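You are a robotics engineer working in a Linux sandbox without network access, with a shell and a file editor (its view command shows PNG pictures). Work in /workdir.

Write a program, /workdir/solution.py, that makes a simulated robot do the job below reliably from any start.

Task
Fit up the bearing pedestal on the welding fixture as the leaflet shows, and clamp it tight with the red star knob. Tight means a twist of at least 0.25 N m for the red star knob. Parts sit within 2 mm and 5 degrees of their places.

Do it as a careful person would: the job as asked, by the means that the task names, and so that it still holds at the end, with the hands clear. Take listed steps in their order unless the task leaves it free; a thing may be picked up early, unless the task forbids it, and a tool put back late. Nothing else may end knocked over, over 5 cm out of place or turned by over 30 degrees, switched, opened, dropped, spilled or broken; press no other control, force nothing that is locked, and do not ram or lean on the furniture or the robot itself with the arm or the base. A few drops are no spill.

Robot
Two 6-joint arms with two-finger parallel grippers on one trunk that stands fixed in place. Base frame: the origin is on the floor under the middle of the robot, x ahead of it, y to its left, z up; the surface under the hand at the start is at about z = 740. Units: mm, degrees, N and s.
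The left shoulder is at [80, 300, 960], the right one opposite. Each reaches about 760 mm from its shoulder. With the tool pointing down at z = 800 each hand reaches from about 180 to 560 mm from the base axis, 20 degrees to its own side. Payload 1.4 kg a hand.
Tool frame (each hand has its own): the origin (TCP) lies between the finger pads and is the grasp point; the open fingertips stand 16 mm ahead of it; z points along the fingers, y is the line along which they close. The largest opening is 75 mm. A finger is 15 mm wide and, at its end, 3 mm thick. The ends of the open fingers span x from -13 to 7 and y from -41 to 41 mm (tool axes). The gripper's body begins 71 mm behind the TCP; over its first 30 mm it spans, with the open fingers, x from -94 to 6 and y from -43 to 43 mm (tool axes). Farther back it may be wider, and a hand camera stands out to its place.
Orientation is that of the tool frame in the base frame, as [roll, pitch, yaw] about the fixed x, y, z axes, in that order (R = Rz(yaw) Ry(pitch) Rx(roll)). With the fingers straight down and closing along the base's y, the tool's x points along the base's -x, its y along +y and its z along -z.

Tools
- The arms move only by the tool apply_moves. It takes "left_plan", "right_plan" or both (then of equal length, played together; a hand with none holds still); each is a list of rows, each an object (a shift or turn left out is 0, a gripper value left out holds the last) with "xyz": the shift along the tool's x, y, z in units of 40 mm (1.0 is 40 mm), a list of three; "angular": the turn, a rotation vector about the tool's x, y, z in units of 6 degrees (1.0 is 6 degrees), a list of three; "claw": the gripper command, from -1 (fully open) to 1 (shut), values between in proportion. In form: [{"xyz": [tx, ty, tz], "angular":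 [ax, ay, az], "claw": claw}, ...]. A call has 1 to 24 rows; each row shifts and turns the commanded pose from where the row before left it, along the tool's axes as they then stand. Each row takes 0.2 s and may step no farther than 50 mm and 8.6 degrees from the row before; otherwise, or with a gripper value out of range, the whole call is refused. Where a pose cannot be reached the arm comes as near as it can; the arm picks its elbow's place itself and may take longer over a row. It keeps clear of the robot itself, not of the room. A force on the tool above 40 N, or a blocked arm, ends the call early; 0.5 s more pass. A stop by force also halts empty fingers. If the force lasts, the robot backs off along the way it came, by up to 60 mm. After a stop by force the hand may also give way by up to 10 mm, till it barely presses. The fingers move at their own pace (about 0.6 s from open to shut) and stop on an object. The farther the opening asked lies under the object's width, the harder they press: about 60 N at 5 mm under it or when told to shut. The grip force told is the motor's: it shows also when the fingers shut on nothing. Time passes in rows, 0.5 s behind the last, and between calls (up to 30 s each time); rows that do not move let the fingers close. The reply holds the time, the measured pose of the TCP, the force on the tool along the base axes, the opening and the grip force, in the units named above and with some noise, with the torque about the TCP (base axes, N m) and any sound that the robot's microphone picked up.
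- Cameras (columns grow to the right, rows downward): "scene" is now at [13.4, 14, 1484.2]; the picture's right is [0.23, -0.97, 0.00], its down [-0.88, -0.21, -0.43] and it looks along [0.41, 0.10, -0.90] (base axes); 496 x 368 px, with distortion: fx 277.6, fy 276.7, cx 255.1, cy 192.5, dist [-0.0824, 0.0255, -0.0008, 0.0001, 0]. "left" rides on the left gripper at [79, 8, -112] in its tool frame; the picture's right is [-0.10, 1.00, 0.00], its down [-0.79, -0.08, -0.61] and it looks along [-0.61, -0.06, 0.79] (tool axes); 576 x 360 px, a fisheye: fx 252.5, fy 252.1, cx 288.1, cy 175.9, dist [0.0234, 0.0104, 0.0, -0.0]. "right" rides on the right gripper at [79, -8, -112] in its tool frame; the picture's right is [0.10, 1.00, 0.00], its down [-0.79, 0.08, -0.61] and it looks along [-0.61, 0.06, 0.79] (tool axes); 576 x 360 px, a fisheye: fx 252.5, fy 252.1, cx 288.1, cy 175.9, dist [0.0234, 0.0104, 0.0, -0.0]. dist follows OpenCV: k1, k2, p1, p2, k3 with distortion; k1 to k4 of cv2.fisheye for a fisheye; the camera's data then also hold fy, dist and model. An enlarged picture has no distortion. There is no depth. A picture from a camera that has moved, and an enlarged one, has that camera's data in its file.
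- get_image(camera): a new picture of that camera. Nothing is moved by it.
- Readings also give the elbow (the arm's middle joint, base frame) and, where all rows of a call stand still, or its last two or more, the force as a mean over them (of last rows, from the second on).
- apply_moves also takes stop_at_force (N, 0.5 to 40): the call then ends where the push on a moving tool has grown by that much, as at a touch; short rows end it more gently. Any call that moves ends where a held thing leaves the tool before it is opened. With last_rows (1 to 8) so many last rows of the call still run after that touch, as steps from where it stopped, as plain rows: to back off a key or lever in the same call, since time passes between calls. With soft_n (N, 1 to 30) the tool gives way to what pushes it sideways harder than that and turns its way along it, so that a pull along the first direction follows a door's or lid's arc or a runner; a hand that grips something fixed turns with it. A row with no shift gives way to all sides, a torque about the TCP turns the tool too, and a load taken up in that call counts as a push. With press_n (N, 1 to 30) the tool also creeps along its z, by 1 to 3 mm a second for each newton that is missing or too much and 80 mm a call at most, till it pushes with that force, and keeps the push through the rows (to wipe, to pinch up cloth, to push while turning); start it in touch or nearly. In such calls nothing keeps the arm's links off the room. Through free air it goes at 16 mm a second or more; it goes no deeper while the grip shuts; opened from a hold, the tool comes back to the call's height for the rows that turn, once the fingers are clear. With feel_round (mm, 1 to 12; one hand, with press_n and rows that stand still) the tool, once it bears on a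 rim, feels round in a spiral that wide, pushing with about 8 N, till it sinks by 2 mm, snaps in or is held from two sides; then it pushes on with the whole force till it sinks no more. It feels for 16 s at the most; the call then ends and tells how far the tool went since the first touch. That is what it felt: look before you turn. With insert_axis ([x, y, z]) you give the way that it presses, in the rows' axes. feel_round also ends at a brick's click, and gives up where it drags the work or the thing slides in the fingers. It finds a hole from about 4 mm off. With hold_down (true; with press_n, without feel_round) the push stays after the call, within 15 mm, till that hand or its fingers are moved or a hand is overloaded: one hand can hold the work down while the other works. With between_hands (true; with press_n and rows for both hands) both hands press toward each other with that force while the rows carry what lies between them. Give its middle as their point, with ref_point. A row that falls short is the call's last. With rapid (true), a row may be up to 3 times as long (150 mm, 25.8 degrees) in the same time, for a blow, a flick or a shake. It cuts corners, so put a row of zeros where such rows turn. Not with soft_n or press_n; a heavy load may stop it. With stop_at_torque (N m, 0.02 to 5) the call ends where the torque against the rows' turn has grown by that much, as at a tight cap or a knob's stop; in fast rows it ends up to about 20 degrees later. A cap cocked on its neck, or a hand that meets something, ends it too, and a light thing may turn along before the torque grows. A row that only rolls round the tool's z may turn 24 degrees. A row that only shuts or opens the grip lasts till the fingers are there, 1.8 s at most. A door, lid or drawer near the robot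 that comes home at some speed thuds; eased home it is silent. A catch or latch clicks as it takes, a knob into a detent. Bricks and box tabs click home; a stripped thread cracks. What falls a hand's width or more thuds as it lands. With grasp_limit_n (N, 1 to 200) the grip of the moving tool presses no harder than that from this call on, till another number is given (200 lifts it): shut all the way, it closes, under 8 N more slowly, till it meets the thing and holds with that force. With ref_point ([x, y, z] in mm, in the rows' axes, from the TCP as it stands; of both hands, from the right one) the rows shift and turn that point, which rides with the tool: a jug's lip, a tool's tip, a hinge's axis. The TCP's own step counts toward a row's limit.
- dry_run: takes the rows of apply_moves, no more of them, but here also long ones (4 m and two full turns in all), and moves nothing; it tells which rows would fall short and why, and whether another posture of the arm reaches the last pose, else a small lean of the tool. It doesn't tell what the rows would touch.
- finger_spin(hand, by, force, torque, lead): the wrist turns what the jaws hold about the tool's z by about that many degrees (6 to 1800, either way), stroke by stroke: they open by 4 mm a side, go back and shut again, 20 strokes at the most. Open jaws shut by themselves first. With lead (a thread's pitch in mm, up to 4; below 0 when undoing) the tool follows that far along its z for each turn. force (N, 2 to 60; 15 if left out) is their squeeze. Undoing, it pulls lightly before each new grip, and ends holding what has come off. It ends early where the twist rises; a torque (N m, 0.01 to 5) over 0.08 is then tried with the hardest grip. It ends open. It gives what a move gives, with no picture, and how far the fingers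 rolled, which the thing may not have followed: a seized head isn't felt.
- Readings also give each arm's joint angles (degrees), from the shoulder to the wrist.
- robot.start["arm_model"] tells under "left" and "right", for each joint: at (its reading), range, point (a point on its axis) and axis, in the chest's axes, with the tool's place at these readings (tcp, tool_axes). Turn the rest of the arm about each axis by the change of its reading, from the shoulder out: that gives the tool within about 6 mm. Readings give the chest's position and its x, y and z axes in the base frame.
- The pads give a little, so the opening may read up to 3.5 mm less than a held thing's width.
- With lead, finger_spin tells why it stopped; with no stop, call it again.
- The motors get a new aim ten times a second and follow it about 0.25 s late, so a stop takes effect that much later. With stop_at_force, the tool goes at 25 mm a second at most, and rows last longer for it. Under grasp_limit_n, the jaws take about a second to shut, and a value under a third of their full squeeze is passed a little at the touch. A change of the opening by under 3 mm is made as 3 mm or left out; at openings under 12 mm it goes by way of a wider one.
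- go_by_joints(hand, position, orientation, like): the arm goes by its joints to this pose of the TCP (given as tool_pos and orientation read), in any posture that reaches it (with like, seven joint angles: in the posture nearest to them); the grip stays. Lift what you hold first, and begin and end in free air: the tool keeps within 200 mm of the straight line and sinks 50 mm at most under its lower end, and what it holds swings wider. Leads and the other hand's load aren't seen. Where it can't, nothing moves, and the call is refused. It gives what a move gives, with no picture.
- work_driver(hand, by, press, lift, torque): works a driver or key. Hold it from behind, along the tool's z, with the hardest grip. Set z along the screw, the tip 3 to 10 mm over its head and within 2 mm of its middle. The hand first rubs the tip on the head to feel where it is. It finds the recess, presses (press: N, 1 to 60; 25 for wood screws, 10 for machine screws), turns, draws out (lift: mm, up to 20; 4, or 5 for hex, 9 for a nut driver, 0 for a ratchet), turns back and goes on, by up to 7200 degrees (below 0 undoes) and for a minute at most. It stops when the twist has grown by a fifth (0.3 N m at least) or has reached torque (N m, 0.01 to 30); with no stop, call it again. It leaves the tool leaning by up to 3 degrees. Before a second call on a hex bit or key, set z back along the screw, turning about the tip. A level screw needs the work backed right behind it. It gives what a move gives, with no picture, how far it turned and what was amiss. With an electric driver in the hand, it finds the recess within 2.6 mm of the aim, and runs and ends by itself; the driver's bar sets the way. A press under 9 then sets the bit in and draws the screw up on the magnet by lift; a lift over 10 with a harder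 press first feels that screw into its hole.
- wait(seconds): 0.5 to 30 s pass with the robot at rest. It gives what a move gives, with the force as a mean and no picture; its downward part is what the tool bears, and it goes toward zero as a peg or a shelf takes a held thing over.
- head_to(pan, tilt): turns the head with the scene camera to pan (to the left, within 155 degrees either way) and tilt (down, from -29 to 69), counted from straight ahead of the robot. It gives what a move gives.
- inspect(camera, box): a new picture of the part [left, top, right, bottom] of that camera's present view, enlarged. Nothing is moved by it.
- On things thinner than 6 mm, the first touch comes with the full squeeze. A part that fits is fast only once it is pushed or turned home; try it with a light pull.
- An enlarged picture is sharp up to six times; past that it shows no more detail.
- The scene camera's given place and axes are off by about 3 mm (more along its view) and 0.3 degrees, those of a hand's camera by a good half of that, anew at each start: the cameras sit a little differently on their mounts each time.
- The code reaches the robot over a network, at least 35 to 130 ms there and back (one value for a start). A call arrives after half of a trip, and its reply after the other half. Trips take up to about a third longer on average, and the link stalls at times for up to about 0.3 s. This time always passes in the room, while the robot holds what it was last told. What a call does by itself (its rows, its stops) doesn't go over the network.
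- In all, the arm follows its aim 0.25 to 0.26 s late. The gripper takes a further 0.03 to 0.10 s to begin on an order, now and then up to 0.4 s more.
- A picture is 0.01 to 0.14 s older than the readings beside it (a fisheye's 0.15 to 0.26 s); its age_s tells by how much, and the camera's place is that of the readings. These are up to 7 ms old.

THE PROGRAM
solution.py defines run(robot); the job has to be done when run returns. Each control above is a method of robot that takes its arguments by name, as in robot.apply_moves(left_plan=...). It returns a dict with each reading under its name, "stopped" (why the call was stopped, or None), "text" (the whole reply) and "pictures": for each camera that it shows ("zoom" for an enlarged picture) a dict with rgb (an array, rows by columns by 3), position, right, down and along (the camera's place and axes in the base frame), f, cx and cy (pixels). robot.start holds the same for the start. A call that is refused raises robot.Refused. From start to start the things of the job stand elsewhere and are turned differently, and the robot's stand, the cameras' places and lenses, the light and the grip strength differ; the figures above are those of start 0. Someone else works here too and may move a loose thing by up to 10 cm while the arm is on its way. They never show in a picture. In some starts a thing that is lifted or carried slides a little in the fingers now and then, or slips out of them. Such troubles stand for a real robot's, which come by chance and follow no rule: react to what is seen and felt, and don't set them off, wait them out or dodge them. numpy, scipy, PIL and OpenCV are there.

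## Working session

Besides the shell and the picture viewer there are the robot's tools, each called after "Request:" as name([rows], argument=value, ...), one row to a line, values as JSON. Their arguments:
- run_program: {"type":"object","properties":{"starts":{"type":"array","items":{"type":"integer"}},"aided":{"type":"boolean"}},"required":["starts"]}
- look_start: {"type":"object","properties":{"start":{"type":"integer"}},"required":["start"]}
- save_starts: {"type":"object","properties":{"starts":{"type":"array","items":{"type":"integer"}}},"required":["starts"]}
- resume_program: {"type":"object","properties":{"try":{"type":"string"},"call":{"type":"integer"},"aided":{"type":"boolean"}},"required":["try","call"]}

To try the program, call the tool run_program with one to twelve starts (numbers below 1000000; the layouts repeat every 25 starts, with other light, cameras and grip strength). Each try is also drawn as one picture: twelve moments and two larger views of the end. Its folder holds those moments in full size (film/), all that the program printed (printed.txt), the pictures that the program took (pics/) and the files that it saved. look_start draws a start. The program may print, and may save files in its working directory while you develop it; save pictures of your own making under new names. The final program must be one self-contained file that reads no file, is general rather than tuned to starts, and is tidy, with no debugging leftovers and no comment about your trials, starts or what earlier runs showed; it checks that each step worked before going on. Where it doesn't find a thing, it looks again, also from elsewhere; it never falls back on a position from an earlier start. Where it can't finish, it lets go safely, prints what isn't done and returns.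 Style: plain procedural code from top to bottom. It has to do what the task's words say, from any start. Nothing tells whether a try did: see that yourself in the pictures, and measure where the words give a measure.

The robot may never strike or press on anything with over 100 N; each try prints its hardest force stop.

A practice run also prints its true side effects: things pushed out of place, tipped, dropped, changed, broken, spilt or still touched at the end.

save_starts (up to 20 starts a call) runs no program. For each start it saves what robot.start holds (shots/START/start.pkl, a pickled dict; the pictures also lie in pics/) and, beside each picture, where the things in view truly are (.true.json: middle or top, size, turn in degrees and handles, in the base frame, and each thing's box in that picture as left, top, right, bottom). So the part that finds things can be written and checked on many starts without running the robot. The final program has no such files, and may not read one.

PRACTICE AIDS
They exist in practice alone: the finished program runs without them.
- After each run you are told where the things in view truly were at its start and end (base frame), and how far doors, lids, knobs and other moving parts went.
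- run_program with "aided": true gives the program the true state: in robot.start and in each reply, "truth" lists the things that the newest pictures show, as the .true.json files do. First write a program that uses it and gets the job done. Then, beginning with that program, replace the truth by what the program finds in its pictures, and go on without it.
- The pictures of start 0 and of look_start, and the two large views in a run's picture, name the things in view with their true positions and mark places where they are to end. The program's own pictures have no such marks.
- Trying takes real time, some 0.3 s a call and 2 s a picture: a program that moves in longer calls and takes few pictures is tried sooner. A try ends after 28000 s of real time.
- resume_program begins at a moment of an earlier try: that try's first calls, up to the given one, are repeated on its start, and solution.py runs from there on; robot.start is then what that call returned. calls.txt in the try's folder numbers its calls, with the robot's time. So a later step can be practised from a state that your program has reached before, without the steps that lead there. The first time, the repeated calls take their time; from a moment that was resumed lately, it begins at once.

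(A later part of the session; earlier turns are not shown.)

```bash
cd /workdir/dev; cat models.py kin.py track.py find.py
```

```text
# ---------------------------------------------------------------- the things
# Each has its origin in the middle of its underside, x along its length and z up.
# The fixture's origin lies in its top face, with y pointing away from the robot.

TABLE = 740.0
STUD_TOP = 106.8
UPRIGHT = pose(R=turn((90, 0, 0)))


def star(lobe_at, lobe, core, n=120):
    a = np.arange(n) * 2 * np.pi / n
    b = (a + np.pi / 6) % (np.pi / 3) - np.pi / 6
    chord = lobe**2 - (lobe_at * np.sin(b)) ** 2
    r = np.maximum(np.where(chord > 0, lobe_at * np.cos(b) + np.sqrt(np.abs(chord)), 0), core)
    return np.column_stack([r * np.cos(a), r * np.sin(a)])


GRID = [circle(8.3, x, y) for x in (-100, -50, 0, 50, 100) for y in (-50, 0, 50) if x or y]
FIXTURE = [prism(oblong(250, 149.6), -32, 0, GRID, bores=False, rims=(0, 1)),
           prism(circle(22.1), 0, 10), prism(circle(4.85, n=36), 10, STUD_TOP, rims=(0, 1))]
PIN = [prism(circle(7.8), 0, 16.6, rims=(1, 0)), prism(circle(12), 16.6, 26.3),
       prism(circle(6), 26.3, 39, rims=(1, 0)), prism(circle(6), 39, 44, narrowed=circle(3.5), rims=(0, 1))]
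FOOT = [prism(oblong(128, 58), 0, 6, [circle(7.2), circle(6.5, 50), circle(6.5, -50)]
              + [oblong(17.2, 7.2, x, y) for x in (-33, 33) for y in (-18, 18)])]
SIDE_PLATE = [prism(mirrored([(25, 5.5), (25, 0), (41, 0), (41, 5.5), (48, 5.5), (40, 53.5), (30.55, 53.5),
                              (30.55, 29.3), (23.45, 29.3), (23.45, 53.5), (13, 53.5), (13, 59)]),
                    -3, 3, frame=UPRIGHT)]
WEB = [prism(mirrored([(14.5, 0), (14.5, 24.7), (21.5, 24.7), (21.5, 0), (29, 0), (29, 48)]), -3, 3, frame=UPRIGHT)]
TOP = [prism(oblong(80, 58), 0, 6, [circle(10.3), oblong(27.1, 7, 0, 18), oblong(27.1, 7, 0, -18)])]
BOSS = [prism(circle(10), 0, 5.3, rims=(1, 0)), prism(circle(17), 5.3, 20.2),
        prism(circle(17), 20.2, 20.8, [circle(6.2)], circle(16.4), rims=(0, 1), bores=False)]
PAD = [prism(circle(20), 0, 9.3), prism(circle(20), 9.3, 9.9, [circle(6.2)], circle(19.4), rims=(0, 1), bores=False)]
KNOB = [prism(circle(11), 0, 13.3, rims=(1, 0)), prism(star(16.1, 7.2, 16.3), 13.3, 24.5),
        prism(star(16.1, 7.2, 16.3), 24.5, 26, [circle(6.95)], star(16.1, 5.7, 14.8), rims=(0, 1), bores=False)]
RACK = [prism(oblong(120, 180), 0, 18.8, [oblong(98.8, 7.5, 0, 23), oblong(98.8, 7.5, 0, 69),
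                                          oblong(61, 7.5, 0, -23), oblong(61, 7.5, 0, -69)], bores=False, rims=(0, 1))]
REST = [prism(oblong(100, 170), 0, 8, rims=(0, 1))] + [prism(oblong(10, 158, x), 8, 20, rims=(0, 1)) for x in (-31, 31)]
PIN_HOLDER = [prism(oblong(110, 50), 0, 22, [circle(8.7, -28.5), circle(8.7, 28.5)], bores=False)]
TIP_HOLDER = [prism(oblong(60, 60), 0, 15), prism(circle(5.5), 15, 49, narrowed=circle(4))]
TRAY = [prism(oblong(100, 80), 0, 28)]

# What stands fixed on the bench with the fixture: its lugs, the welding gun and the leaning leaflets.
FITTINGS = ([prism(oblong(296, 26), -35, -22), prism(oblong(330, 80, -735, -90), -35, 120)]
            + [prism(oblong(1040, 300, -305, 338 + 12 * k), -35, 28 * k - 7) for k in range(10)])

# Colours as log red/green, log green/blue and log brightness against the table, with their spread.
BLACK = (-0.02, -0.07, -0.95), (0.10, 0.10, 0.30)
STEEL = (-0.06, -0.09, -0.45), (0.05, 0.06, 0.40)
GREY = (-0.02, -0.04, -0.80), (0.06, 0.07, 0.55)
WOOD = (0.15, 0.22, -0.10), (0.07, 0.09, 0.40)
BRASS = (0.23, 0.85, -0.45), (0.13, 0.35, 1.00)
COPPER = (0.45, 0.38, -0.50), (0.15, 0.17, 0.80)
RED = (0.75, 0.03, -0.70), (0.22, 0.13, 0.60)
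YELLOW = (0.17, 1.05, 0.10), (0.12, 0.35, 0.60)

# Name: model, colour, and the turn about z after which it looks the same (0 if it is round).
THINGS = {
    "fixture": (FIXTURE, BLACK, 180), "rack": (RACK, WOOD, 360), "rest": (REST, STEEL, 360),
    "pin holder": (PIN_HOLDER, WOOD, 180), "tip holder": (TIP_HOLDER, WOOD, 90), "tray": (TRAY, YELLOW, 180),
    "first pin": (PIN, BRASS, 0), "second pin": (PIN, BRASS, 0), "foot plate": (FOOT, STEEL, 180),
    "first side plate": (SIDE_PLATE, STEEL, 180), "second side plate": (SIDE_PLATE, STEEL, 180),
    "first web": (WEB, STEEL, 180), "second web": (WEB, STEEL, 180), "top plate": (TOP, STEEL, 180),
    "boss": (BOSS, GREY, 0), "pad": (PAD, COPPER, 0), "knob": (KNOB, RED, 60),
}
MODEL, COLOUR, PERIOD = ({name: row[k] for name, row in THINGS.items()} for k in range(3))

# Where the plates wait, in their holders' frames.
HOMES = {
    "rack": {"first side plate": pose((0, 69, 5)), "second side plate": pose((0, 23, 5)),
             "first web": pose((0, -23, 5)), "second web": pose((0, -69, 5))},
    "rest": {"foot plate": pose((0, -48, 20)), "top plate": pose((0, 48, 20))},
}

# The leaflet's steps in their order, with each part's seat in the fixture's frame.
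SEATS = {
    "first pin": pose((-50, 0, -16.6)), "second pin": pose((50, 0, -16.6)), "foot plate": pose((0, 0, 10)),
    "first side plate": pose((0, 18, 10.5)), "second side plate": pose((0, -18, 10.5)),
    "first web": flat_pose(-27, 0, 16, 90), "second web": flat_pose(27, 0, 16, 90),
    "top plate": pose((0, 0, 64)), "boss": pose((0, 0, 65.4)), "pad": pose((0, 0, 86.5)), "knob": pose((0, 0, 96.4)),
}
# ---------------------------------------------------------------- the arms

SIDE = {"left": 1.0, "right": -1.0}
UPPER_ARM, FOREARM, ELBOW_BEND, WRIST_LINK = 264.0, 252.2, 13.74, 74.0
WRIST_TO_TCP = np.array([44.0, 0.0, 166.7])
JOINT_LOW = np.array([-148.0, -88.0, 2.0, -88.0, 2.0, -118.0])
JOINT_HIGH = np.array([173.0, 118.0, 175.0, 88.0, 178.0, 118.0])
DOWN = np.diag([-1.0, 1.0, -1.0])


def tool_pose(p, yaw=0.0, tilt=0.0):
    """Fingers down and closing level, swung by tilt towards the heading yaw."""
    return pose(p, turn((0, 0, yaw)) @ turn((0, -tilt, 0)) @ DOWN)


def tipped(hand, T, angle):
    """Poses (..., 4, 4) tipped about their origins, so that what points down swings away from the shoulder."""
    out = T[..., :3, 3] - (60.0, 300.0 * SIDE[hand], 0.0)
    turns = unit(np.cross(out, (0, 0, 1))) * np.asarray(angle)[..., None]
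    R = Rotation.from_rotvec(turns.reshape(-1, 3), degrees=True).as_matrix().reshape(*turns.shape, 3)
    T = np.array(np.broadcast_to(T, (*turns.shape[:-1], 4, 4)))
    T[..., :3, :3] = R @ T[..., :3, :3]
    return T


def joints_for(hand, T, offsets=0.0):
    """Joint readings for tool poses (..., 4, 4), and how many degrees they keep from their limits."""
    R, side = T[..., :3, :3], SIDE[hand]
    wrist = T[..., :3, 3] - R @ WRIST_TO_TCP - (60.0, 300.0 * side, 960.0)
    swing = np.arctan2(wrist[..., 1], wrist[..., 0])
    out = np.stack([np.cos(swing), np.sin(swing), 0 * swing], -1)
    left = np.stack([-np.sin(swing), np.cos(swing), 0 * swing], -1)
    z = R[..., 2]
    pitch = np.pi - np.arctan2((z * out).sum(-1), -z[..., 2])
    lean = np.arcsin(np.clip((z * left).sum(-1), -1, 1))
    roll = np.arctan2(-(R[..., 0] * left).sum(-1), (R[..., 1] * left).sum(-1))
    r = np.hypot(wrist[..., 0], wrist[..., 1]) - 20.0 - WRIST_LINK * np.sin(pitch)
    h = wrist[..., 2] - WRIST_LINK * np.cos(pitch)
    c = (r * r + h * h - UPPER_ARM**2 - FOREARM**2) / (2 * UPPER_ARM * FOREARM)
    bend = np.arccos(np.clip(c, -1, 0.985))
    shoulder = np.arctan2(r, h) - np.arctan2(FOREARM * np.sin(bend), UPPER_ARM + FOREARM * np.cos(bend))
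    q = np.degrees(np.stack([-side * swing, shoulder, bend, pitch - shoulder - bend, side * lean, side * roll], -1))
    q += np.subtract((0, 0, ELBOW_BEND, -ELBOW_BEND, 90, 0), offsets)
    room = np.minimum(q - JOINT_LOW, JOINT_HIGH - q).min(-1)
    return q, np.minimum(room, np.degrees(bend) - 13 - 200 * np.maximum(c - 0.985, 0))


def tool_at(hand, q):
    """The tool's pose at these joint angles."""
    side = SIDE[hand]
    links = [((60, 300 * side, 960), (0, 0, -side), q[0]), ((20, 0, 0), (0, 1, 0), q[1]),
             ((0, 0, UPPER_ARM), (0, 1, 0), q[2] - ELBOW_BEND), ((0, 0, FOREARM), (0, 1, 0), q[3] + ELBOW_BEND),
             ((0, 0, WRIST_LINK), (-side, 0, 0), q[4] - 90), ((0, 0, 0), (0, 0, -side), q[5])]
    T = np.eye(4)
    for shift, axis, angle in links:
        T = T @ pose(shift, turn(np.multiply(axis, angle)))
    return T @ pose(WRIST_TO_TCP)


# ---------------------------------------------------------------- the gripper, in the tool's frame

# Sections of a finger from its tip back: z, the span in x, and the span in y outside the opening.
FINGER = np.array([[16, -4.2, 6.1, 0.0, 2.7], [12, -7.7, 6.4, 0.0, 3.3], [2, -16.5, 6.6, 0.0, 5.0],
                   [-10, -27.8, 6.4, 0.8, 7.2], [-25, -40.9, 6.8, 1.6, 12.9], [-42, -56.1, 6.9, 2.6, 20.0],
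                   [-56, -92.0, 8.0, 3.0, 25.0]])
# Boxes round the carriage, the body, the camera's stalk, the camera and the wrist: x, y and z spans.
HAND_BOXES = [((-96, 11), (-63, 63), (-87, -56)), ((-75, -13), (-31, 31), (-150, -87)),
              ((-13, 70), (-14, 14), (-126, -110)), ((69, 97), (-22, 22), (-131, -102)),
              ((-135, 0), (-50, 50), (-240, -150))]
CARRIAGE = [prism(oblong(103, 124, -42.5), -85, -58)]


def fingers(opening):
    solids = []
    for side in (1, -1):
        cuts = [np.column_stack([[x0, x1, x1, x0], side * (opening / 2 + np.array([y0, y0, y1, y1]))])[::side]
                for _, x0, x1, y0, y1 in FINGER]
        solids += [prism(cuts[k + 1], FINGER[k + 1, 0], FINGER[k, 0], narrowed=cuts[k], rims=(0, k == 0))
                   for k in range(len(cuts) - 1)]
    return solids


def finger_section(z):
    return [np.interp(-z, -FINGER[:, 0], column) for column in FINGER.T[1:]]


@functools.cache
def hand_points(opening):
    """Points all over the gripper, for testing what it would touch."""
    points = []
    for z in np.arange(16, -57, -4):
        x0, x1, y0, y1 = finger_section(z)
        points += [(x, side * (opening / 2 + y), z)
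                   for x in np.linspace(x0, x1, int((x1 - x0) / 8) + 3) for y in (y0, y1) for side in (1, -1)]
    for box, spacing in zip(HAND_BOXES, (7.5, 12, 10, 10, 25)):
        axes = [np.linspace(a, b, int((b - a) / spacing) + 2) for a, b in box]
        block = np.stack(np.meshgrid(*axes), -1).reshape(-1, 3)
        points += list(block[((block == block.min(0)) | (block == block.max(0)))[:, [0, 2]].any(1)])
    return np.array(points, np.float32)
# ---------------------------------------------------------------- keeping track
# One Kalman filter holds where the things are and how each arm's readings err: the set of its
# base, the offsets of its joints, and a small rest that changes as it moves. The fixture, as
# the scene camera first shows it, defines the frame.

BASE_DOUBT = [9, 7, 5, 0.7, 0.7, 0.9]
JOINT_DOUBT = [0.8, 0.8, 1.0, 2.5, 2.5, 3.0]
REST_DOUBT = np.array([0.8, 0.8, 0.8, 0.2, 0.2, 0.2])
BACKLASH = np.array([0.155, 0.05, 0.015, 0.03, 0.1, 0.055])
FIT_DOUBT = np.diag([0.12, 0.12, 0.12, 0.08, 0.08, 0.08]) ** 2
SLOT = {hand: slice(18 * k, 18 * k + 18) for k, hand in enumerate(SIDE)}
SLOT.update({name: slice(36 + 6 * k, 42 + 6 * k) for k, name in enumerate(THINGS)})

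arms = {}
where = {}
doubt = np.zeros((36 + 6 * len(THINGS),) * 2)


def set_doubt(name, spread):
    doubt[SLOT[name]] = doubt[:, SLOT[name]] = 0
    doubt[SLOT[name], SLOT[name]] = spread


def roundly(name, spread):
    """The covariance without the turn that does not show on a round thing."""
    keep = np.r_[np.ones(5), PERIOD[name] > 0]
    return spread * np.outer(keep, keep)


def believe(name, T, spread):
    """Notes a thing's pose: in the tool's frame while a hand holds it."""
    where[name] = T
    set_doubt(name, roundly(name, spread))


def reading_in(reply, hand):
    return pose(reply[hand + "_tool_pos"], Rotation.from_euler("xyz", reply[hand + "_orientation"], degrees=True).as_matrix())


def begin_tracking(start):
    where.clear()
    for hand in SIDE:
        reading = reading_in(start, hand)
        mount = inv(reading) @ camera_pose(start["pictures"][hand])
        arms[hand] = dict(joints=joints_for(hand, reading)[0], error=np.zeros(18), mount=mount,
                          lens=start["pictures"][hand], holds=None, parked=False, aim=None, slack=np.zeros(6))
        set_doubt(hand, np.diag(np.r_[BASE_DOUBT, JOINT_DOUBT, REST_DOUBT]) ** 2)
    take_in(start)


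def take_in(reply, ways=None):
    """Notes a reply's readings; ways holds the joint readings that a hand was led through."""
    for hand, arm in arms.items():
        q = joints_for(hand, reading_in(reply, hand))[0]
        way = (ways or {}).get(hand, [q])
        for step in np.diff([arm["joints"], *(way + (q - way[-1]))], axis=0):
            arm["slack"] = np.clip(arm["slack"] - step, -BACKLASH, BACKLASH)
        kept = np.exp(-norm(q - arm["joints"]) / 40 - 0.03)
        rest = slice(SLOT[hand].stop - 6, SLOT[hand].stop)
        arm["error"][12:] *= kept
        doubt[rest] *= kept
        doubt[:, rest] *= kept
        doubt[rest, rest] += np.diag((1 - kept**2) * REST_DOUBT**2)
        arm.update(joints=q, opening=reply[hand + "_opening"], torque=np.array(reply[hand + "_torque"]),
                   force=np.array(reply.get(hand + "_mean force", reply[hand + "_ft_force"])))


def base_error(hand, error):
    shoulder = pose((60, 300 * SIDE[hand], 960))
    return nudged(shoulder, error[:6]) @ inv(shoulder)


def true_tool(hand, q=None, error=None):
    """Where the tool truly is at these joint readings; by default at the present ones."""
    q = arms[hand]["joints"] + arms[hand]["slack"] if q is None else q
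    error = arms[hand]["error"] if error is None else error
    return nudged(base_error(hand, error) @ tool_at(hand, q + error[6:12]), error[12:])


def joints_to_reach(hand, T):
    """Joint readings that truly bring the tool to these poses, and their room to the limits."""
    error = arms[hand]["error"]
    return joints_for(hand, inv(base_error(hand, error)) @ T @ inv(nudged(np.eye(4), error[12:])), error[6:12])


def true_camera(hand, error=None):
    return true_tool(hand, error=error) @ arms[hand]["mount"]


def place_of(name):
    for hand, arm in arms.items():
        if arm["holds"] == name:
            return true_tool(hand) @ where[name]
    return where[name]


def solids_except(*names):
    return [solid for name in where if name not in names for solid in placed(MODEL[name], place_of(name))]


def screens_for(name, eye):
    """Everything that may hide a thing, in the frame of a camera."""
    hands = [solid for hand, arm in arms.items() if not arm["parked"]
             for solid in placed(fingers(arm["opening"]) + CARRIAGE, true_tool(hand))]
    return placed(solids_except(name) + hands, inv(eye))


def shown(hand, name, eye, screens):
    """The part of a thing's edges that a hand's camera would see from there."""
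    seen_as = inv(eye) @ place_of(name)
    free, whole = (len(visible_edges(arms[hand]["lens"], MODEL[name], seen_as, s, margin=m)[0])
                   for s, m in ((screens, 3), ((), -1000)))
    return free / max(whole, 1)


def observe(hand, name, pics, upset=None):
    """Fits a thing in a hand camera's pictures and updates the filter. Tells whether it is there; None if hidden.

    upset is the covariance of a move that the thing may have made since it was last seen."""
    arm, eye = arms[hand], true_camera(hand)
    guess, screens = inv(eye) @ place_of(name), screens_for(name, eye)
    if shown(hand, name, eye, screens) < 0.15:
        return None
    H = np.zeros((6, len(doubt)))
    H[:, SLOT[name]] = np.eye(6)
    if arm["holds"] != name:
        H[:, SLOT[hand]] = np.transpose([100 * step_between(guess, inv(true_camera(hand, arm["error"] + d)) @ where[name])
                                         for d in 0.01 * np.eye(18)])
    spread, moved = H @ doubt @ H.T + FIT_DOUBT, np.zeros((6, 6))
    seen_as, info, share = locate(pics, MODEL[name], guess, spread, screens)
    for scale, fair in ((1, 1.0), (4, 0.68)):
        if upset is not None and share < fair:
            again = locate(pics, MODEL[name], guess, spread + scale * roundly(name, upset), screens)
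            if again[2] > share + 0.02 * scale:
                (seen_as, info, share), moved = again, scale * roundly(name, upset)
    say('  see', hand, name, round(share, 2), step_between(guess, seen_as), 'UP' * int(moved.any()), hush=len(pics) < 2)
    if share < 0.5:
        return False
    spread += moved
    doubt[SLOT[name], SLOT[name]] += moved
    gain = doubt @ H.T @ np.linalg.inv(spread)
    change = gain @ step_between(guess, seen_as)
    doubt[:] -= gain @ (spread - np.linalg.inv(np.linalg.inv(spread) + info)) @ gain.T
    for other in arms:
        arms[other]["error"] += change[SLOT[other]]
    for other in where:
        where[other] = nudged(where[other], change[SLOT[other]])
    return True
# ---------------------------------------------------------------- finding things on the table


def corners_of(solid):
    return solid["edges"][:, :6].reshape(-1, 3)


def stitched(tiles, f=900.0):
    """Enlarged pictures from one place, joined into one."""
    rims = np.array([[(u - t["cx"]) / t["f"], (v - t["cy"]) / t["f"]]
                     for t in tiles for u, v in ((0, 0), t["rgb"].shape[1::-1])]) * f
    low, size = rims.min(0), np.ptp(rims, axis=0).astype(int)
    rgb = np.zeros((size[1], size[0], 3), np.uint8)
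    for t in tiles:
        k = f / t["f"]
        shift = np.array([[k, 0, -k * t["cx"] - low[0]], [0, k, -k * t["cy"] - low[1]]])
        cv2.warpAffine(t["rgb"], shift, tuple(size), rgb, cv2.INTER_LINEAR, cv2.BORDER_TRANSPARENT)
    return dict(rgb=rgb, f=f, cx=-low[0], cy=-low[1])


def likeness(pic, colour):
    """How much each pixel looks like that colour, taking the commonest one for the table's grey."""
    if "hues" not in pic:
        logs = np.log(cv2.blur(pic["rgb"], (3, 3)).astype(np.float32) + 4)
        logs -= np.median(logs[pic["rgb"].any(2)], 0)
        pic["hues"] = logs @ np.float32([[1, 0, 0], [-1, 1, 1], [0, -1, 0]])
    return np.exp(-0.5 * (((pic["hues"] - np.float32(colour[0])) / np.float32(colour[1])) ** 2).sum(2))


def uncovered(pic, screens):
    """Mask of the pixels that these solids, given in the camera's frame, leave free."""
    free = np.ones(pic["rgb"].shape[:2], np.uint8)
    for P in map(corners_of, screens):
        if P[:, 2].min() > 10:
            cv2.fillConvexPoly(free, cv2.convexHull(np.round(project(pic, P)).astype(np.int32)), 0)
    return free


def find_on_table(pic, eye, model, colour, period, attitude, solids, area):
    """The best fit of a model that rests on the table in that attitude: its merit and its pose."""
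    corners = carry(attitude, np.vstack([corners_of(s) for s in model]))
    middle, size = (corners.min(0) + corners.max(0)) / 2, np.ptp(corners[:, :2], axis=0).max()
    lying = pose((-middle[0], -middle[1], 0)) @ attitude
    screens = placed(solids, inv(eye))
    free = uncovered(pic, screens)
    step, slack = (6.0, 6) if size > 70 else (2.0, 2)
    x, y = np.meshgrid(np.arange(*area[0], step), np.arange(*area[1], step))
    at = project(pic, carry(inv(eye), np.dstack([x, y, np.full_like(x, TABLE + middle[2])]))).astype(np.float32)
    patch = cv2.GaussianBlur(cv2.remap(likeness(pic, colour) * free, at, None, cv2.INTER_LINEAR), (0, 0), size / step / 5)
    likely = patch > max(0.04, 0.25 * patch.max())
    spots, patch = np.column_stack([x[likely], y[likely], np.full(likely.sum(), TABLE)]), patch[likely]
    maps = edge_maps(pic, slack) * free
    districts = np.round(spots[:, 0] / 120) * 100 + np.round(spots[:, 1] / 120)
    guesses = []
    for district in np.unique(districts):
        here = districts == district
        centre = spots[here].mean(0)
        for yaw in np.arange(0, max(period, 1), np.degrees(2.5 * step / size)):
            seen_as = inv(eye) @ flat_pose(*centre, yaw) @ lying
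            points, along = (a[::len(a) // 70 + 1] for a in visible_edges(pic, model, seen_as, spacing=size / 25)[:2])
            if len(points) > 12:
                P = carry(seen_as, points) + ((spots[here] - centre) @ eye[:3, :3])[:, None]
                score = edge_score(maps, project(pic, P), across(pic, seen_as, points, along)[1]) + 0.15 * patch[here]
                guesses.append((score.max(), *spots[here][score.argmax()], yaw, patch[here][score.argmax()]))
    spread = spread_of((step, step, 1), (0.3, 0.3, 4 if period else 0.1), inv(lying))
    best = 0.0, None
    for _, x, y, z, yaw, strength in sorted(guesses, reverse=True)[:5]:
        seen_as, _, share = locate([pic], model, inv(eye) @ flat_pose(x, y, z, yaw) @ lying, spread, screens)
        best = max(best, (share + 0.5 * min(strength, 0.3), eye @ seen_as), key=lambda fit: fit[0])
    return best
```

```bash
cd /workdir/dev; cat plan.py move.py
```

```text
# ---------------------------------------------------------------- planning

MAP_CORNER, MAP_SIZE = np.array([-200.0, -1000.0]), (1200, 2000)
LIFT = 45.0


def upper_faces(solid):
    """The corners of a solid, or, where its outline stands on end, those of each face that looks up."""
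    if abs(solid["into"][2, 2]) > 0.3:
        return [corners_of(solid)]
    e = solid["edges"]
    depth = solid["into"][2, :3] * (solid["hi"][2] - solid["lo"][2] + 0.3)
    rims = e[(e[:, 8] > 0.05) & (np.abs(e[:, 9:12] @ unit(depth)) > 0.99)]
    return [np.array([a, b, a - inward, b - inward])
            for a, b, inward in zip(rims[:, :3], rims[:, 3:6], rims[:, 9:12] * norm(depth))]


def height_map(*left_out):
    """The height of everything that stands on the bench, in cells of one millimetre."""
    heights = np.full(MAP_SIZE, TABLE, np.float32)
    held = [arm["holds"] for arm in arms.values()]
    solids = solids_except(*left_out, *held) + (placed(FITTINGS, where["fixture"]) if "fixture" in where else [])
    for P in sorted((face for solid in solids for face in upper_faces(solid)), key=lambda P: P[:, 2].max()):
        cells = np.round(P[:, :2] - MAP_CORNER).astype(np.int32)
        cv2.fillConvexPoly(heights, cv2.convexHull(cells[:, ::-1].copy()), float(P[:, 2].max()))
    return heights


def widened(heights, margin):
    return cv2.dilate(heights, cv2.getStructuringElement(cv2.MORPH_ELLIPSE, (2 * margin + 1, 2 * margin + 1)))


def headroom(heights, poses, points):
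    """For each tool pose, how far the lowest of its points keeps above the map."""
    P = points @ poses[:, :3, :3].transpose(0, 2, 1).astype(np.float32) + poses[:, None, :3, 3].astype(np.float32)
    i, j = ((P[..., k] - MAP_CORNER[k] + 0.5).astype(int).clip(0, MAP_SIZE[k] - 1) for k in (0, 1))
    return (P[..., 2] - heights[i, j]).min(1)


def grips(at, heading, width, tips, tilts, cost=0.0, plays=(8, 3), rolls=(0,)):
    """Ways to pinch a part at a point, with the fingertips reaching down to the height tips."""
    z = np.arange(16, -25, -0.5)
    x0, x1 = finger_section(z)[:2]
    outline = np.column_stack([np.r_[x0, x1, np.linspace(x0[0], x1[0], 20)], np.zeros(2 * len(z) + 20), np.r_[z, z, [16] * 20]])
    found = []
    for tilt in tilts:
        swung = carry(tool_pose((0, 0, 0), 0, tilt), outline)
        rise = swung[:, 2].min() + at[2] - tips
        band = swung[np.abs(swung[:, 2] - rise) < 0.6, 0]
        level = tool_pose((-(band.min() + band.max()) / 2, 0, -rise), 0, tilt)
        found += [dict(tool=flat_pose(*at, heading) @ pose(R=turn((roll, 0, 0))) @ level, width=width, tips=tips,
                       opening=min(width + 2 * play, 75), cost=cost + ((tilt - 10) / 25) ** 2 + 0.7 * k + abs(roll) / 2)
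                  for k, play in enumerate(plays) for roll in rolls]
    return found


FORWARD, ANY_TILT = range(0, 51, 5), range(-30, 51, 5)
PIN_GRIPS = grips((0, 0, 23), 0, 24, 18.5, FORWARD) + grips((0, 0, 34), 0, 12, 28, FORWARD, 2)
SIDE_PLATE_GRIPS = grips((0, 0, 48), 90, 47, 42, FORWARD, plays=(1.5,))
WEB_GRIPS = ([g for tips in (35, 38, 40) for g in grips((0, 0, tips / 2 + 24), 0, 6, tips, ANY_TILT, 3 + (tips - 35) / 4, (3.3,))]
             + grips((0, 0, 38), 90, 58, 26, ANY_TILT, 0, (6,)))


def plate_grips(offsets):
    return [g for x in offsets for tips, cost, rolls in ((-7, 0, (0, -6, 6)), (1, 2, (0,)))
            for g in grips((x, 0, 3.5), 0, 58, tips, ANY_TILT, cost + abs(x) / 25, (7,), rolls)]


GRIPS = {
    "first pin": PIN_GRIPS, "second pin": PIN_GRIPS, "foot plate": plate_grips((-56, -48, -17, -10, 0, 10, 17, 48, 56)),
    "first side plate": SIDE_PLATE_GRIPS, "second side plate": SIDE_PLATE_GRIPS,
    "first web": WEB_GRIPS, "second web": WEB_GRIPS, "top plate": plate_grips((-10, 0, 10)),
    "boss": grips((0, 0, 15), 0, 34, 7.5, FORWARD) + grips((0, 0, 18), 0, 34, 14, FORWARD, 2),
    "pad": grips((0, 0, 6.5), 0, 40, 2, FORWARD),
    "knob": grips((0, 0, 19.5), 0, 42, 7, FORWARD, plays=(12, 6)) + grips((0, 0, 22), 0, 42, 15, FORWARD, 2, (12, 6)),
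}
# Grips that are good enough to fetch a part out of a corner or from afar.
FETCHING_GRIPS = {"top plate": grips((24, 0, 3.5), 90, 32, 1, FORWARD, 2, (3,)),
                  "pad": grips((6, 0, 7), 0, 40, 4, FORWARD, 2, (2,)),
                  "knob": [g for heading, width in ((0, 42), (30, 46.6))
                           for g in grips((0, 0, 22), heading, width, 15, range(0, 61, 5), 3, (6, 2.5))]}
# The heights over its seat at which a part meets a rim that it has to get past.
RIMS = {"first pin": [16.6], "second pin": [16.6], "foot plate": [STUD_TOP - 10, 17.4], "first side plate": [5.5],
        "second side plate": [5.5], "first web": [48, 23.8], "second web": [48, 23.8], "top plate": [STUD_TOP - 64, 5.5],
        "boss": [STUD_TOP - 65.4, 5.3], "pad": [STUD_TOP - 86.5], "knob": [STUD_TOP - 96.4]}
# The parts that guide another one, from a height over its seat downward.
SIDE_PLATES = {"first side plate": 48, "second side plate": 48}
HOSTS = {"first side plate": {"foot plate": 6}, "second side plate": {"foot plate": 6}, "first web": SIDE_PLATES,
         "second web": SIDE_PLATES, "top plate": SIDE_PLATES, "boss": {"top plate": 6}}


ALL_ROUND = np.array([flat_pose(0, 0, 0, yaw) for yaw in range(0, 360, 10)])


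def alike(name):
    """The turns that leave a part looking the same."""
    return ALL_ROUND[::PERIOD[name] // 10 or 1]


def clearance_maps(name):
    heights = height_map(name)
    return widened(heights, 1), widened(heights, 6)


def access(hand, part_poses, options, rise, maps, tip=8.0):
    """The cost of each grip on the part in each of its poses: infinite where the hand cannot get there.

    The hand must also reach the pose that is higher by rise, for which it may tip by some degrees."""
    tools = part_poses[:, None] @ np.array([g["tool"] for g in options])
    upright, leaning = (joints_to_reach(hand, tipped(hand, raised(tools, rise), a))[1] for a in (0.0, tip))
    room = np.minimum(joints_to_reach(hand, tools)[1], np.maximum(upright, np.minimum(leaning, 2.1)))
    cost = np.where(room > 2, 12 / (np.abs(room) + 2) + np.clip(2 - upright, 0, 30) / 10, np.inf)
    openings = np.array([g["opening"] for g in options])
    for opening in set(openings):
        k = np.isfinite(cost) & (openings == opening)
        if k.any():
            tight, wide = (headroom(heights, tools[k], hand_points(opening)) for heights in maps)
            cost[k] += np.where(tight > 0.4, 1.5 * (wide < 0.4), np.inf)
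    return cost


def seat_access(hand, name, options, maps):
    """The poses that a part may have in its seat, and the cost of each grip there."""
    seats = where["fixture"] @ SEATS[name] @ (ALL_ROUND if name == "knob" else alike(name))
    cost = access(hand, seats, options, RIMS[name][0] + 10, maps, 8.0 if name in ("foot plate", "top plate") else 1.5)
    if name == "knob":
        cost = np.max([np.roll(cost, k, 0) for k in range(7)], 0)
    return seats, cost


def best_transfer(name, options, maps, stop=None):
    """The cheapest way for one hand to take a part to its seat, or to a stop on the table, without letting go."""
    best = dict(cost=np.inf)
    turns = alike(name)
    for hand in SIDE:
        take = access(hand, where[name] @ turns, options, LIFT, maps)
        if stop is None:
            targets, put = seat_access(hand, name, options, maps)
        else:
            targets, put = stop @ turns, access(hand, stop @ turns, options, LIFT, maps)
        total = take.min(0) + put.min(0) + [g["cost"] for g in options]
        k = total.argmin()
        if total[k] < best["cost"]:
            turned = turns[take[:, k].argmin()]
            best = dict(options[k], cost=total[k], hand=hand, tool=turned @ options[k]["tool"],
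                        target=targets[put[:, k].argmin()] @ inv(turned), direct=stop is None)
    return best


def stops_for(name, heights):
    """Poses on the bare table, well within reach, where there is room for a part."""
    radius = max(norm(corners_of(solid)[:, :2], axis=1).max() for solid in MODEL[name])
    room = cv2.distanceTransform((heights <= TABLE).astype(np.uint8), cv2.DIST_L2, 5)
    return np.array([flat_pose(x, y, TABLE, yaw) for x in range(260, 561, 30) for y in range(-300, 301, 30)
                     if room[int(x - MAP_CORNER[0]), int(y - MAP_CORNER[1])] > radius + 15
                     for yaw in np.arange(0, PERIOD[name] or 1, 20)])


def plan_transfer(name):
    """How to take a part to its seat, or else to a place on the table from where that can be done."""
    maps = clearance_maps(name)
    best = best_transfer(name, GRIPS[name], maps)
    if best["cost"] < 9 or name in HOMES["rack"]:
        return best
    options, turns = GRIPS[name] + FETCHING_GRIPS.get(name, []), alike(name)
    stops = stops_for(name, maps[0])
    total = np.zeros(len(stops))
    for first_leg, choice in ((True, options), (False, GRIPS[name])):
        costs = np.full(len(stops), np.inf)
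        for hand in SIDE:
            end = access(hand, where[name] @ turns, choice, LIFT, maps) if first_leg else seat_access(hand, name, choice, maps)[1]
            fixed = end.min(0) + [g["cost"] for g in choice]
            usable = [k for k in np.argsort(fixed) if np.isfinite(fixed[k]) and choice[k]["tips"] > 0][:6]
            if usable:
                free = access(hand, (stops[:, None] @ turns).reshape(-1, 4, 4), [choice[k] for k in usable], LIFT, maps)
                costs = np.minimum(costs, (free + fixed[usable]).reshape(len(stops), -1).min(1))
        total += costs
    return best_transfer(name, options, maps, stops[total.argmin()]) if total.min() + 2 < best["cost"] else best


def resting_place(hand):
    """Where a hand can set down what it holds: a plate's own place in its holder, or else the bare table."""
    name = arms[hand]["holds"]
    maps = clearance_maps(name)
    homes = [where[holder] @ HOMES[holder][name] for holder in HOMES if name in HOMES[holder] and holder in where]
    grip = dict(arms[hand]["grip"], tool=inv(where[name]))
    for places in (homes, [] if name in HOMES["rack"] else stops_for(name, maps[0])):
        if len(places):
            poses = (np.array(places)[:, None] @ alike(name)).reshape(-1, 4, 4)
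            cost = access(hand, poses, [grip], 20, maps)[:, 0]
            if np.isfinite(cost.min()):
                return poses[cost.argmin()]
    return None
# ---------------------------------------------------------------- moving and looking

STILL = [{}, {}]
JOINT_STEPS = np.array([6, 4, 4, 6, 7, 8])
# Ways in which a thing may have moved unseen: along what it stands on, anyhow, and over the edge of its tabs.
SHOVED = spread_of((3, 3, 0.1), (0.1, 0.1, 3))
UNSETTLED = spread_of(2.0, 3.0)
LEANING = spread_of(0.1, (6, 0.1, 0.1), pose((0, 0, 5.5)))


class Setback(Exception):
    """A step did not work out."""


def aim_of(hand):
    """The joint readings that the arm would show if nothing held it back."""
    return arms[hand]["joints"] if arms[hand]["aim"] is None else arms[hand]["aim"]


def steer(robot, hand, way, touching=False, **options):
    """Takes the arm's aim through these joint readings and lets it come to rest. Tells why it stopped early."""
    tools = [tool_at(hand, q) for q in [aim_of(hand), *way]]
    steps = [step_between(A, B) for A, B in zip(tools, tools[1:])]
    rows = [{"xyz": (s[:3] / 40).tolist(), "angular": (s[3:] / 6).tolist()} for s in steps]
    for k in range(0, len(rows), 22):
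        last = k + 22 >= len(rows)
        reply = robot.apply_moves(**{hand + "_plan": rows[k:k + 22] + STILL * last}, **options)
        take_in(reply, None if reply["stopped"] else {hand: way[k:k + 22]})
        if reply["stopped"]:
            break
    arms[hand].update(aim=way[-1] if touching and not reply["stopped"] else None, parked=False)
    return reply["stopped"]


def leaned(hand, T, point=np.eye(4)):
    """A pose for a frame that rides with the tool, tipped outward as far as the arm needs to reach it."""
    tries = tipped(hand, T, np.arange(30.0))
    room = joints_to_reach(hand, tries @ inv(point))[1]
    return tries[np.argmax(np.minimum(room, 2.0) - 0.01 * np.arange(30))]


def line_between(A, B, pace):
    """Poses along a straight line from A to B, so many millimetres apart."""
    d = gap(A, B)
    n = int(max(norm(d[:3]) / pace, norm(d[3:]) / 5)) + 1
    return [shifted(A, d * k / n) for k in range(1, n + 1)]


def line_to(hand, goals, pace):
    """Joint readings that take the arm's aim straight to each goal in turn."""
    corners = [true_tool(hand, aim_of(hand)), *goals]
    poses = [leaned(hand, T) for A, B in zip(corners, corners[1:]) for T in line_between(A, B, pace)]
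    return list(joints_to_reach(hand, np.array(poses))[0])


def eased(hand, way, pace=30.0):
    """The way on from the arm's aim, cut into rows that start and end gently."""
    way = np.array([aim_of(hand), *way])
    tools = [tool_at(hand, q) for q in way]
    steps = np.array([gap(A, B) for A, B in zip(tools, tools[1:])])
    effort = np.max([norm(steps[:, :3], axis=1) / pace, norm(steps[:, 3:], axis=1) / 6.5,
                     (np.abs(np.diff(way, axis=0)) / JOINT_STEPS).max(1)], axis=0)
    done, marks = np.r_[0, np.cumsum(effort + 1e-6)], [0.0]
    while marks[-1] < done[-1]:
        marks.append(marks[-1] + min(1, 0.5 + 0.4 * marks[-1], 0.25 + 0.25 * (done[-1] - marks[-1])))
    return list(np.column_stack([np.interp(marks[1:], done, column) for column in way.T]))


def glide(robot, hand, goal, pace=10.0):
    if steer(robot, hand, eased(hand, line_to(hand, [goal], 5), pace)):
        raise Setback(f"the {hand} hand met something")


def set_opening(robot, hand, opening, **options):
    take_in(robot.apply_moves(**{hand + "_plan": [{"claw": float(1 - opening / 37.5)}] + STILL}, **options))


def travel(robot, hand, goal, opening=None):
    """Goes straight up, across at a height that clears everything, and straight down to the goal."""
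    arm, start = arms[hand], true_tool(hand)
    if opening is None and norm(gap(start, goal)[[0, 1, 3, 4, 5]]) < 12:
        return glide(robot, hand, goal)
    heights = np.maximum(widened(height_map(), 14), TABLE + 50)
    points = hand_points(round(max(arm["opening"], opening or 0)))
    if arm["holds"]:
        e = np.vstack([solid["edges"] for solid in placed(MODEL[arm["holds"]], where[arm["holds"]])])
        points = np.vstack([points, e[:, :3], (e[:, :3] + e[:, 3:6]) / 2])
    crossings = []
    for level in np.arange(min(start[2, 3], goal[2, 3]), 1060, 12):
        up, over = (raised(T, max(level - T[2, 3], 0)) for T in (start, goal))
        ends = [joints_to_reach(hand, leaned(hand, T))[0].clip(JOINT_LOW + 2, JOINT_HIGH - 2) for T in (up, over)]
        way = np.linspace(*ends, int(np.abs(ends[1] - ends[0]).max() / 2) + 2)
        crossings.append((headroom(heights, np.array([true_tool(hand, q) for q in way]), points).min(), up, way))
        if crossings[-1][0] > 18:
            break
    _, up, way = max(crossings, key=lambda crossing: crossing[0])
    if up[2, 3] > start[2, 3] + 3:
        glide(robot, hand, up, 20)
    if opening is not None:
        set_opening(robot, hand, opening)
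    if steer(robot, hand, eased(hand, way)):
        raise Setback(f"the {hand} arm was stopped on its way")
    if norm(gap(true_tool(hand), goal)[:3]) > 6:
        glide(robot, hand, goal, 14)


def park(robot, hand):
    if not arms[hand]["parked"]:
        travel(robot, hand, tool_pose((90, 640 * SIDE[hand], 1000), 85 * SIDE[hand], 10))
        arms[hand]["parked"] = True


def close_up(robot, camera, lens, eye, points):
    """An enlarged picture of these points."""
    uv = project(lens, carry(inv(eye), points))
    size = np.array(lens["rgb"].shape[1::-1]) - 1.0
    middle, half = (uv.min(0) + uv.max(0)) / 2, np.maximum(np.ptp(uv, axis=0) / 2, 45)
    middle = middle.clip(45, size - 45)
    box = np.r_[np.maximum(middle - half, 0), np.minimum(middle + half, size)]
    return robot.inspect(camera=camera, box=box.round().tolist())["pictures"]["zoom"]


def outline_of(name, T, margin):
    P = carry(T, np.vstack([corners_of(solid) for solid in MODEL[name]]))
    return np.vstack([P + d for d in margin * np.vstack([np.eye(3), -np.eye(3)])])


def faces(hand, name):
    """Whether a thing is near, and well within the view of that hand's camera."""
    P = carry(inv(true_camera(hand)), place_of(name)[:3, 3])
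    return norm(P) < 450 and P[2] > 0.5 * norm(P) and abs(P[1]) < 0.7 * norm(P)


def look(robot, hand, upsets=None, focus=None):
    """Takes pictures with a hand's camera and fits the large things in view, then those named in upsets.

    Each name comes with the way in which the thing may have moved. Tells for each whether it is there."""
    arm = arms[hand]
    for _ in range(2):
        pics = [robot.get_image(camera=hand)["pictures"][hand]]
        found = [observe(hand, name, pics) for name in ("fixture", "rack") if name in where and faces(hand, name)]
        if any(found) or False not in found:
            break
        take_in(robot.wait(seconds=0.5))
    if not upsets:
        return {}
    if focus is None:
        focus = np.vstack([outline_of(name, place_of(name), 10) for name in upsets])
    pics.insert(0, close_up(robot, hand, arm["lens"], true_camera(hand), focus))
    if arm["holds"] in upsets:
        name = arm["holds"]
        doubt[SLOT[name], SLOT[name]] += roundly(name, spread_of(0.2, (0.3, 0.7, 0.3), inv(where[name])))
    return {name: observe(hand, name, pics, upset) for name, upset in upsets.items()}


def sliding(name):
    """How a held part may have moved: slid down, and swung about the line between the fingers."""
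    return spread_of((0.7, 0.7, 4), 1.0) + spread_of(1.0, (1, 5, 1), inv(where[name]))


def viewpoints(hand, name):
    """Tool poses over a thing from which the hand's camera shows most of it, from several sides."""
    x, y, _ = where[name][:3, 3]
    heading = np.degrees(np.arctan2(y - 300 * SIDE[hand], x - 60))
    heights, views = widened(height_map(), 20), []
    for swing in (0, -45, 45):
        tools = np.array([leaned(hand, tool_pose((x, y, where[name][2, 3] + rise), heading + swing, 5))
                          for rise in range(70, 171, 20)])
        usable = (headroom(heights, tools, hand_points(75)) > 10) & (joints_to_reach(hand, tools)[1] > 1)
        for k, T in enumerate(tools[usable]):
            eye = T @ arms[hand]["mount"]
            views.append((shown(hand, name, eye, placed(solids_except(name), inv(eye))) - 0.05 * k, swing, T))
    best = {swing: T for _, swing, T in sorted(views, key=lambda view: view[0])}
    return list(best.values())


def make_out(robot, hand, name, upset):
    """Looks at a thing that is not held, if need be from other sides. Forgets it if it is not there."""
    if look(robot, hand, {name: upset})[name]:
        return
    for T in viewpoints(hand, name):
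        travel(robot, hand, T)
        if look(robot, hand, {name: upset})[name]:
            return
    del where[name]
    raise Setback(f"the {name} is not where it was")


def calibrate(robot, hand):
    """Finds the camera's mount from the fingers, and the arm's errors from views of the fixture."""
    arm = arms[hand]
    set_opening(robot, hand, 60)
    shoulder = np.array([60, 300 * SIDE[hand], 950])
    toward = (where["fixture"][:3, 3] - shoulder) * (1, 1, 0)
    heading = np.degrees(np.arctan2(toward[1], toward[0]))
    for k, (back, swing, tilt) in enumerate(((170, 0, 15), (110, -40, 30), (110, 40, 0))):
        spot = shoulder + unit(toward) * min(norm(toward) - back, 420 + 2 * tilt)
        travel(robot, hand, tool_pose(spot, heading + swing, tilt))
        if k == 0:
            tips = carry(true_tool(hand), [(0, -50, 25), (0, 50, 25), (0, -50, -25), (0, 50, -25)])
            pic = close_up(robot, hand, arm["lens"], true_camera(hand), tips)
            seen_as, _, share = locate([pic], fingers(arm["opening"])[:5] + fingers(arm["opening"])[6:11], inv(arm["mount"]),
                                       spread_of(2.2, 0.12, arm["mount"]), placed(CARRIAGE, inv(arm["mount"])))
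            if share > 0.4:
                arm["mount"] = inv(seen_as)
        look(robot, hand)
```

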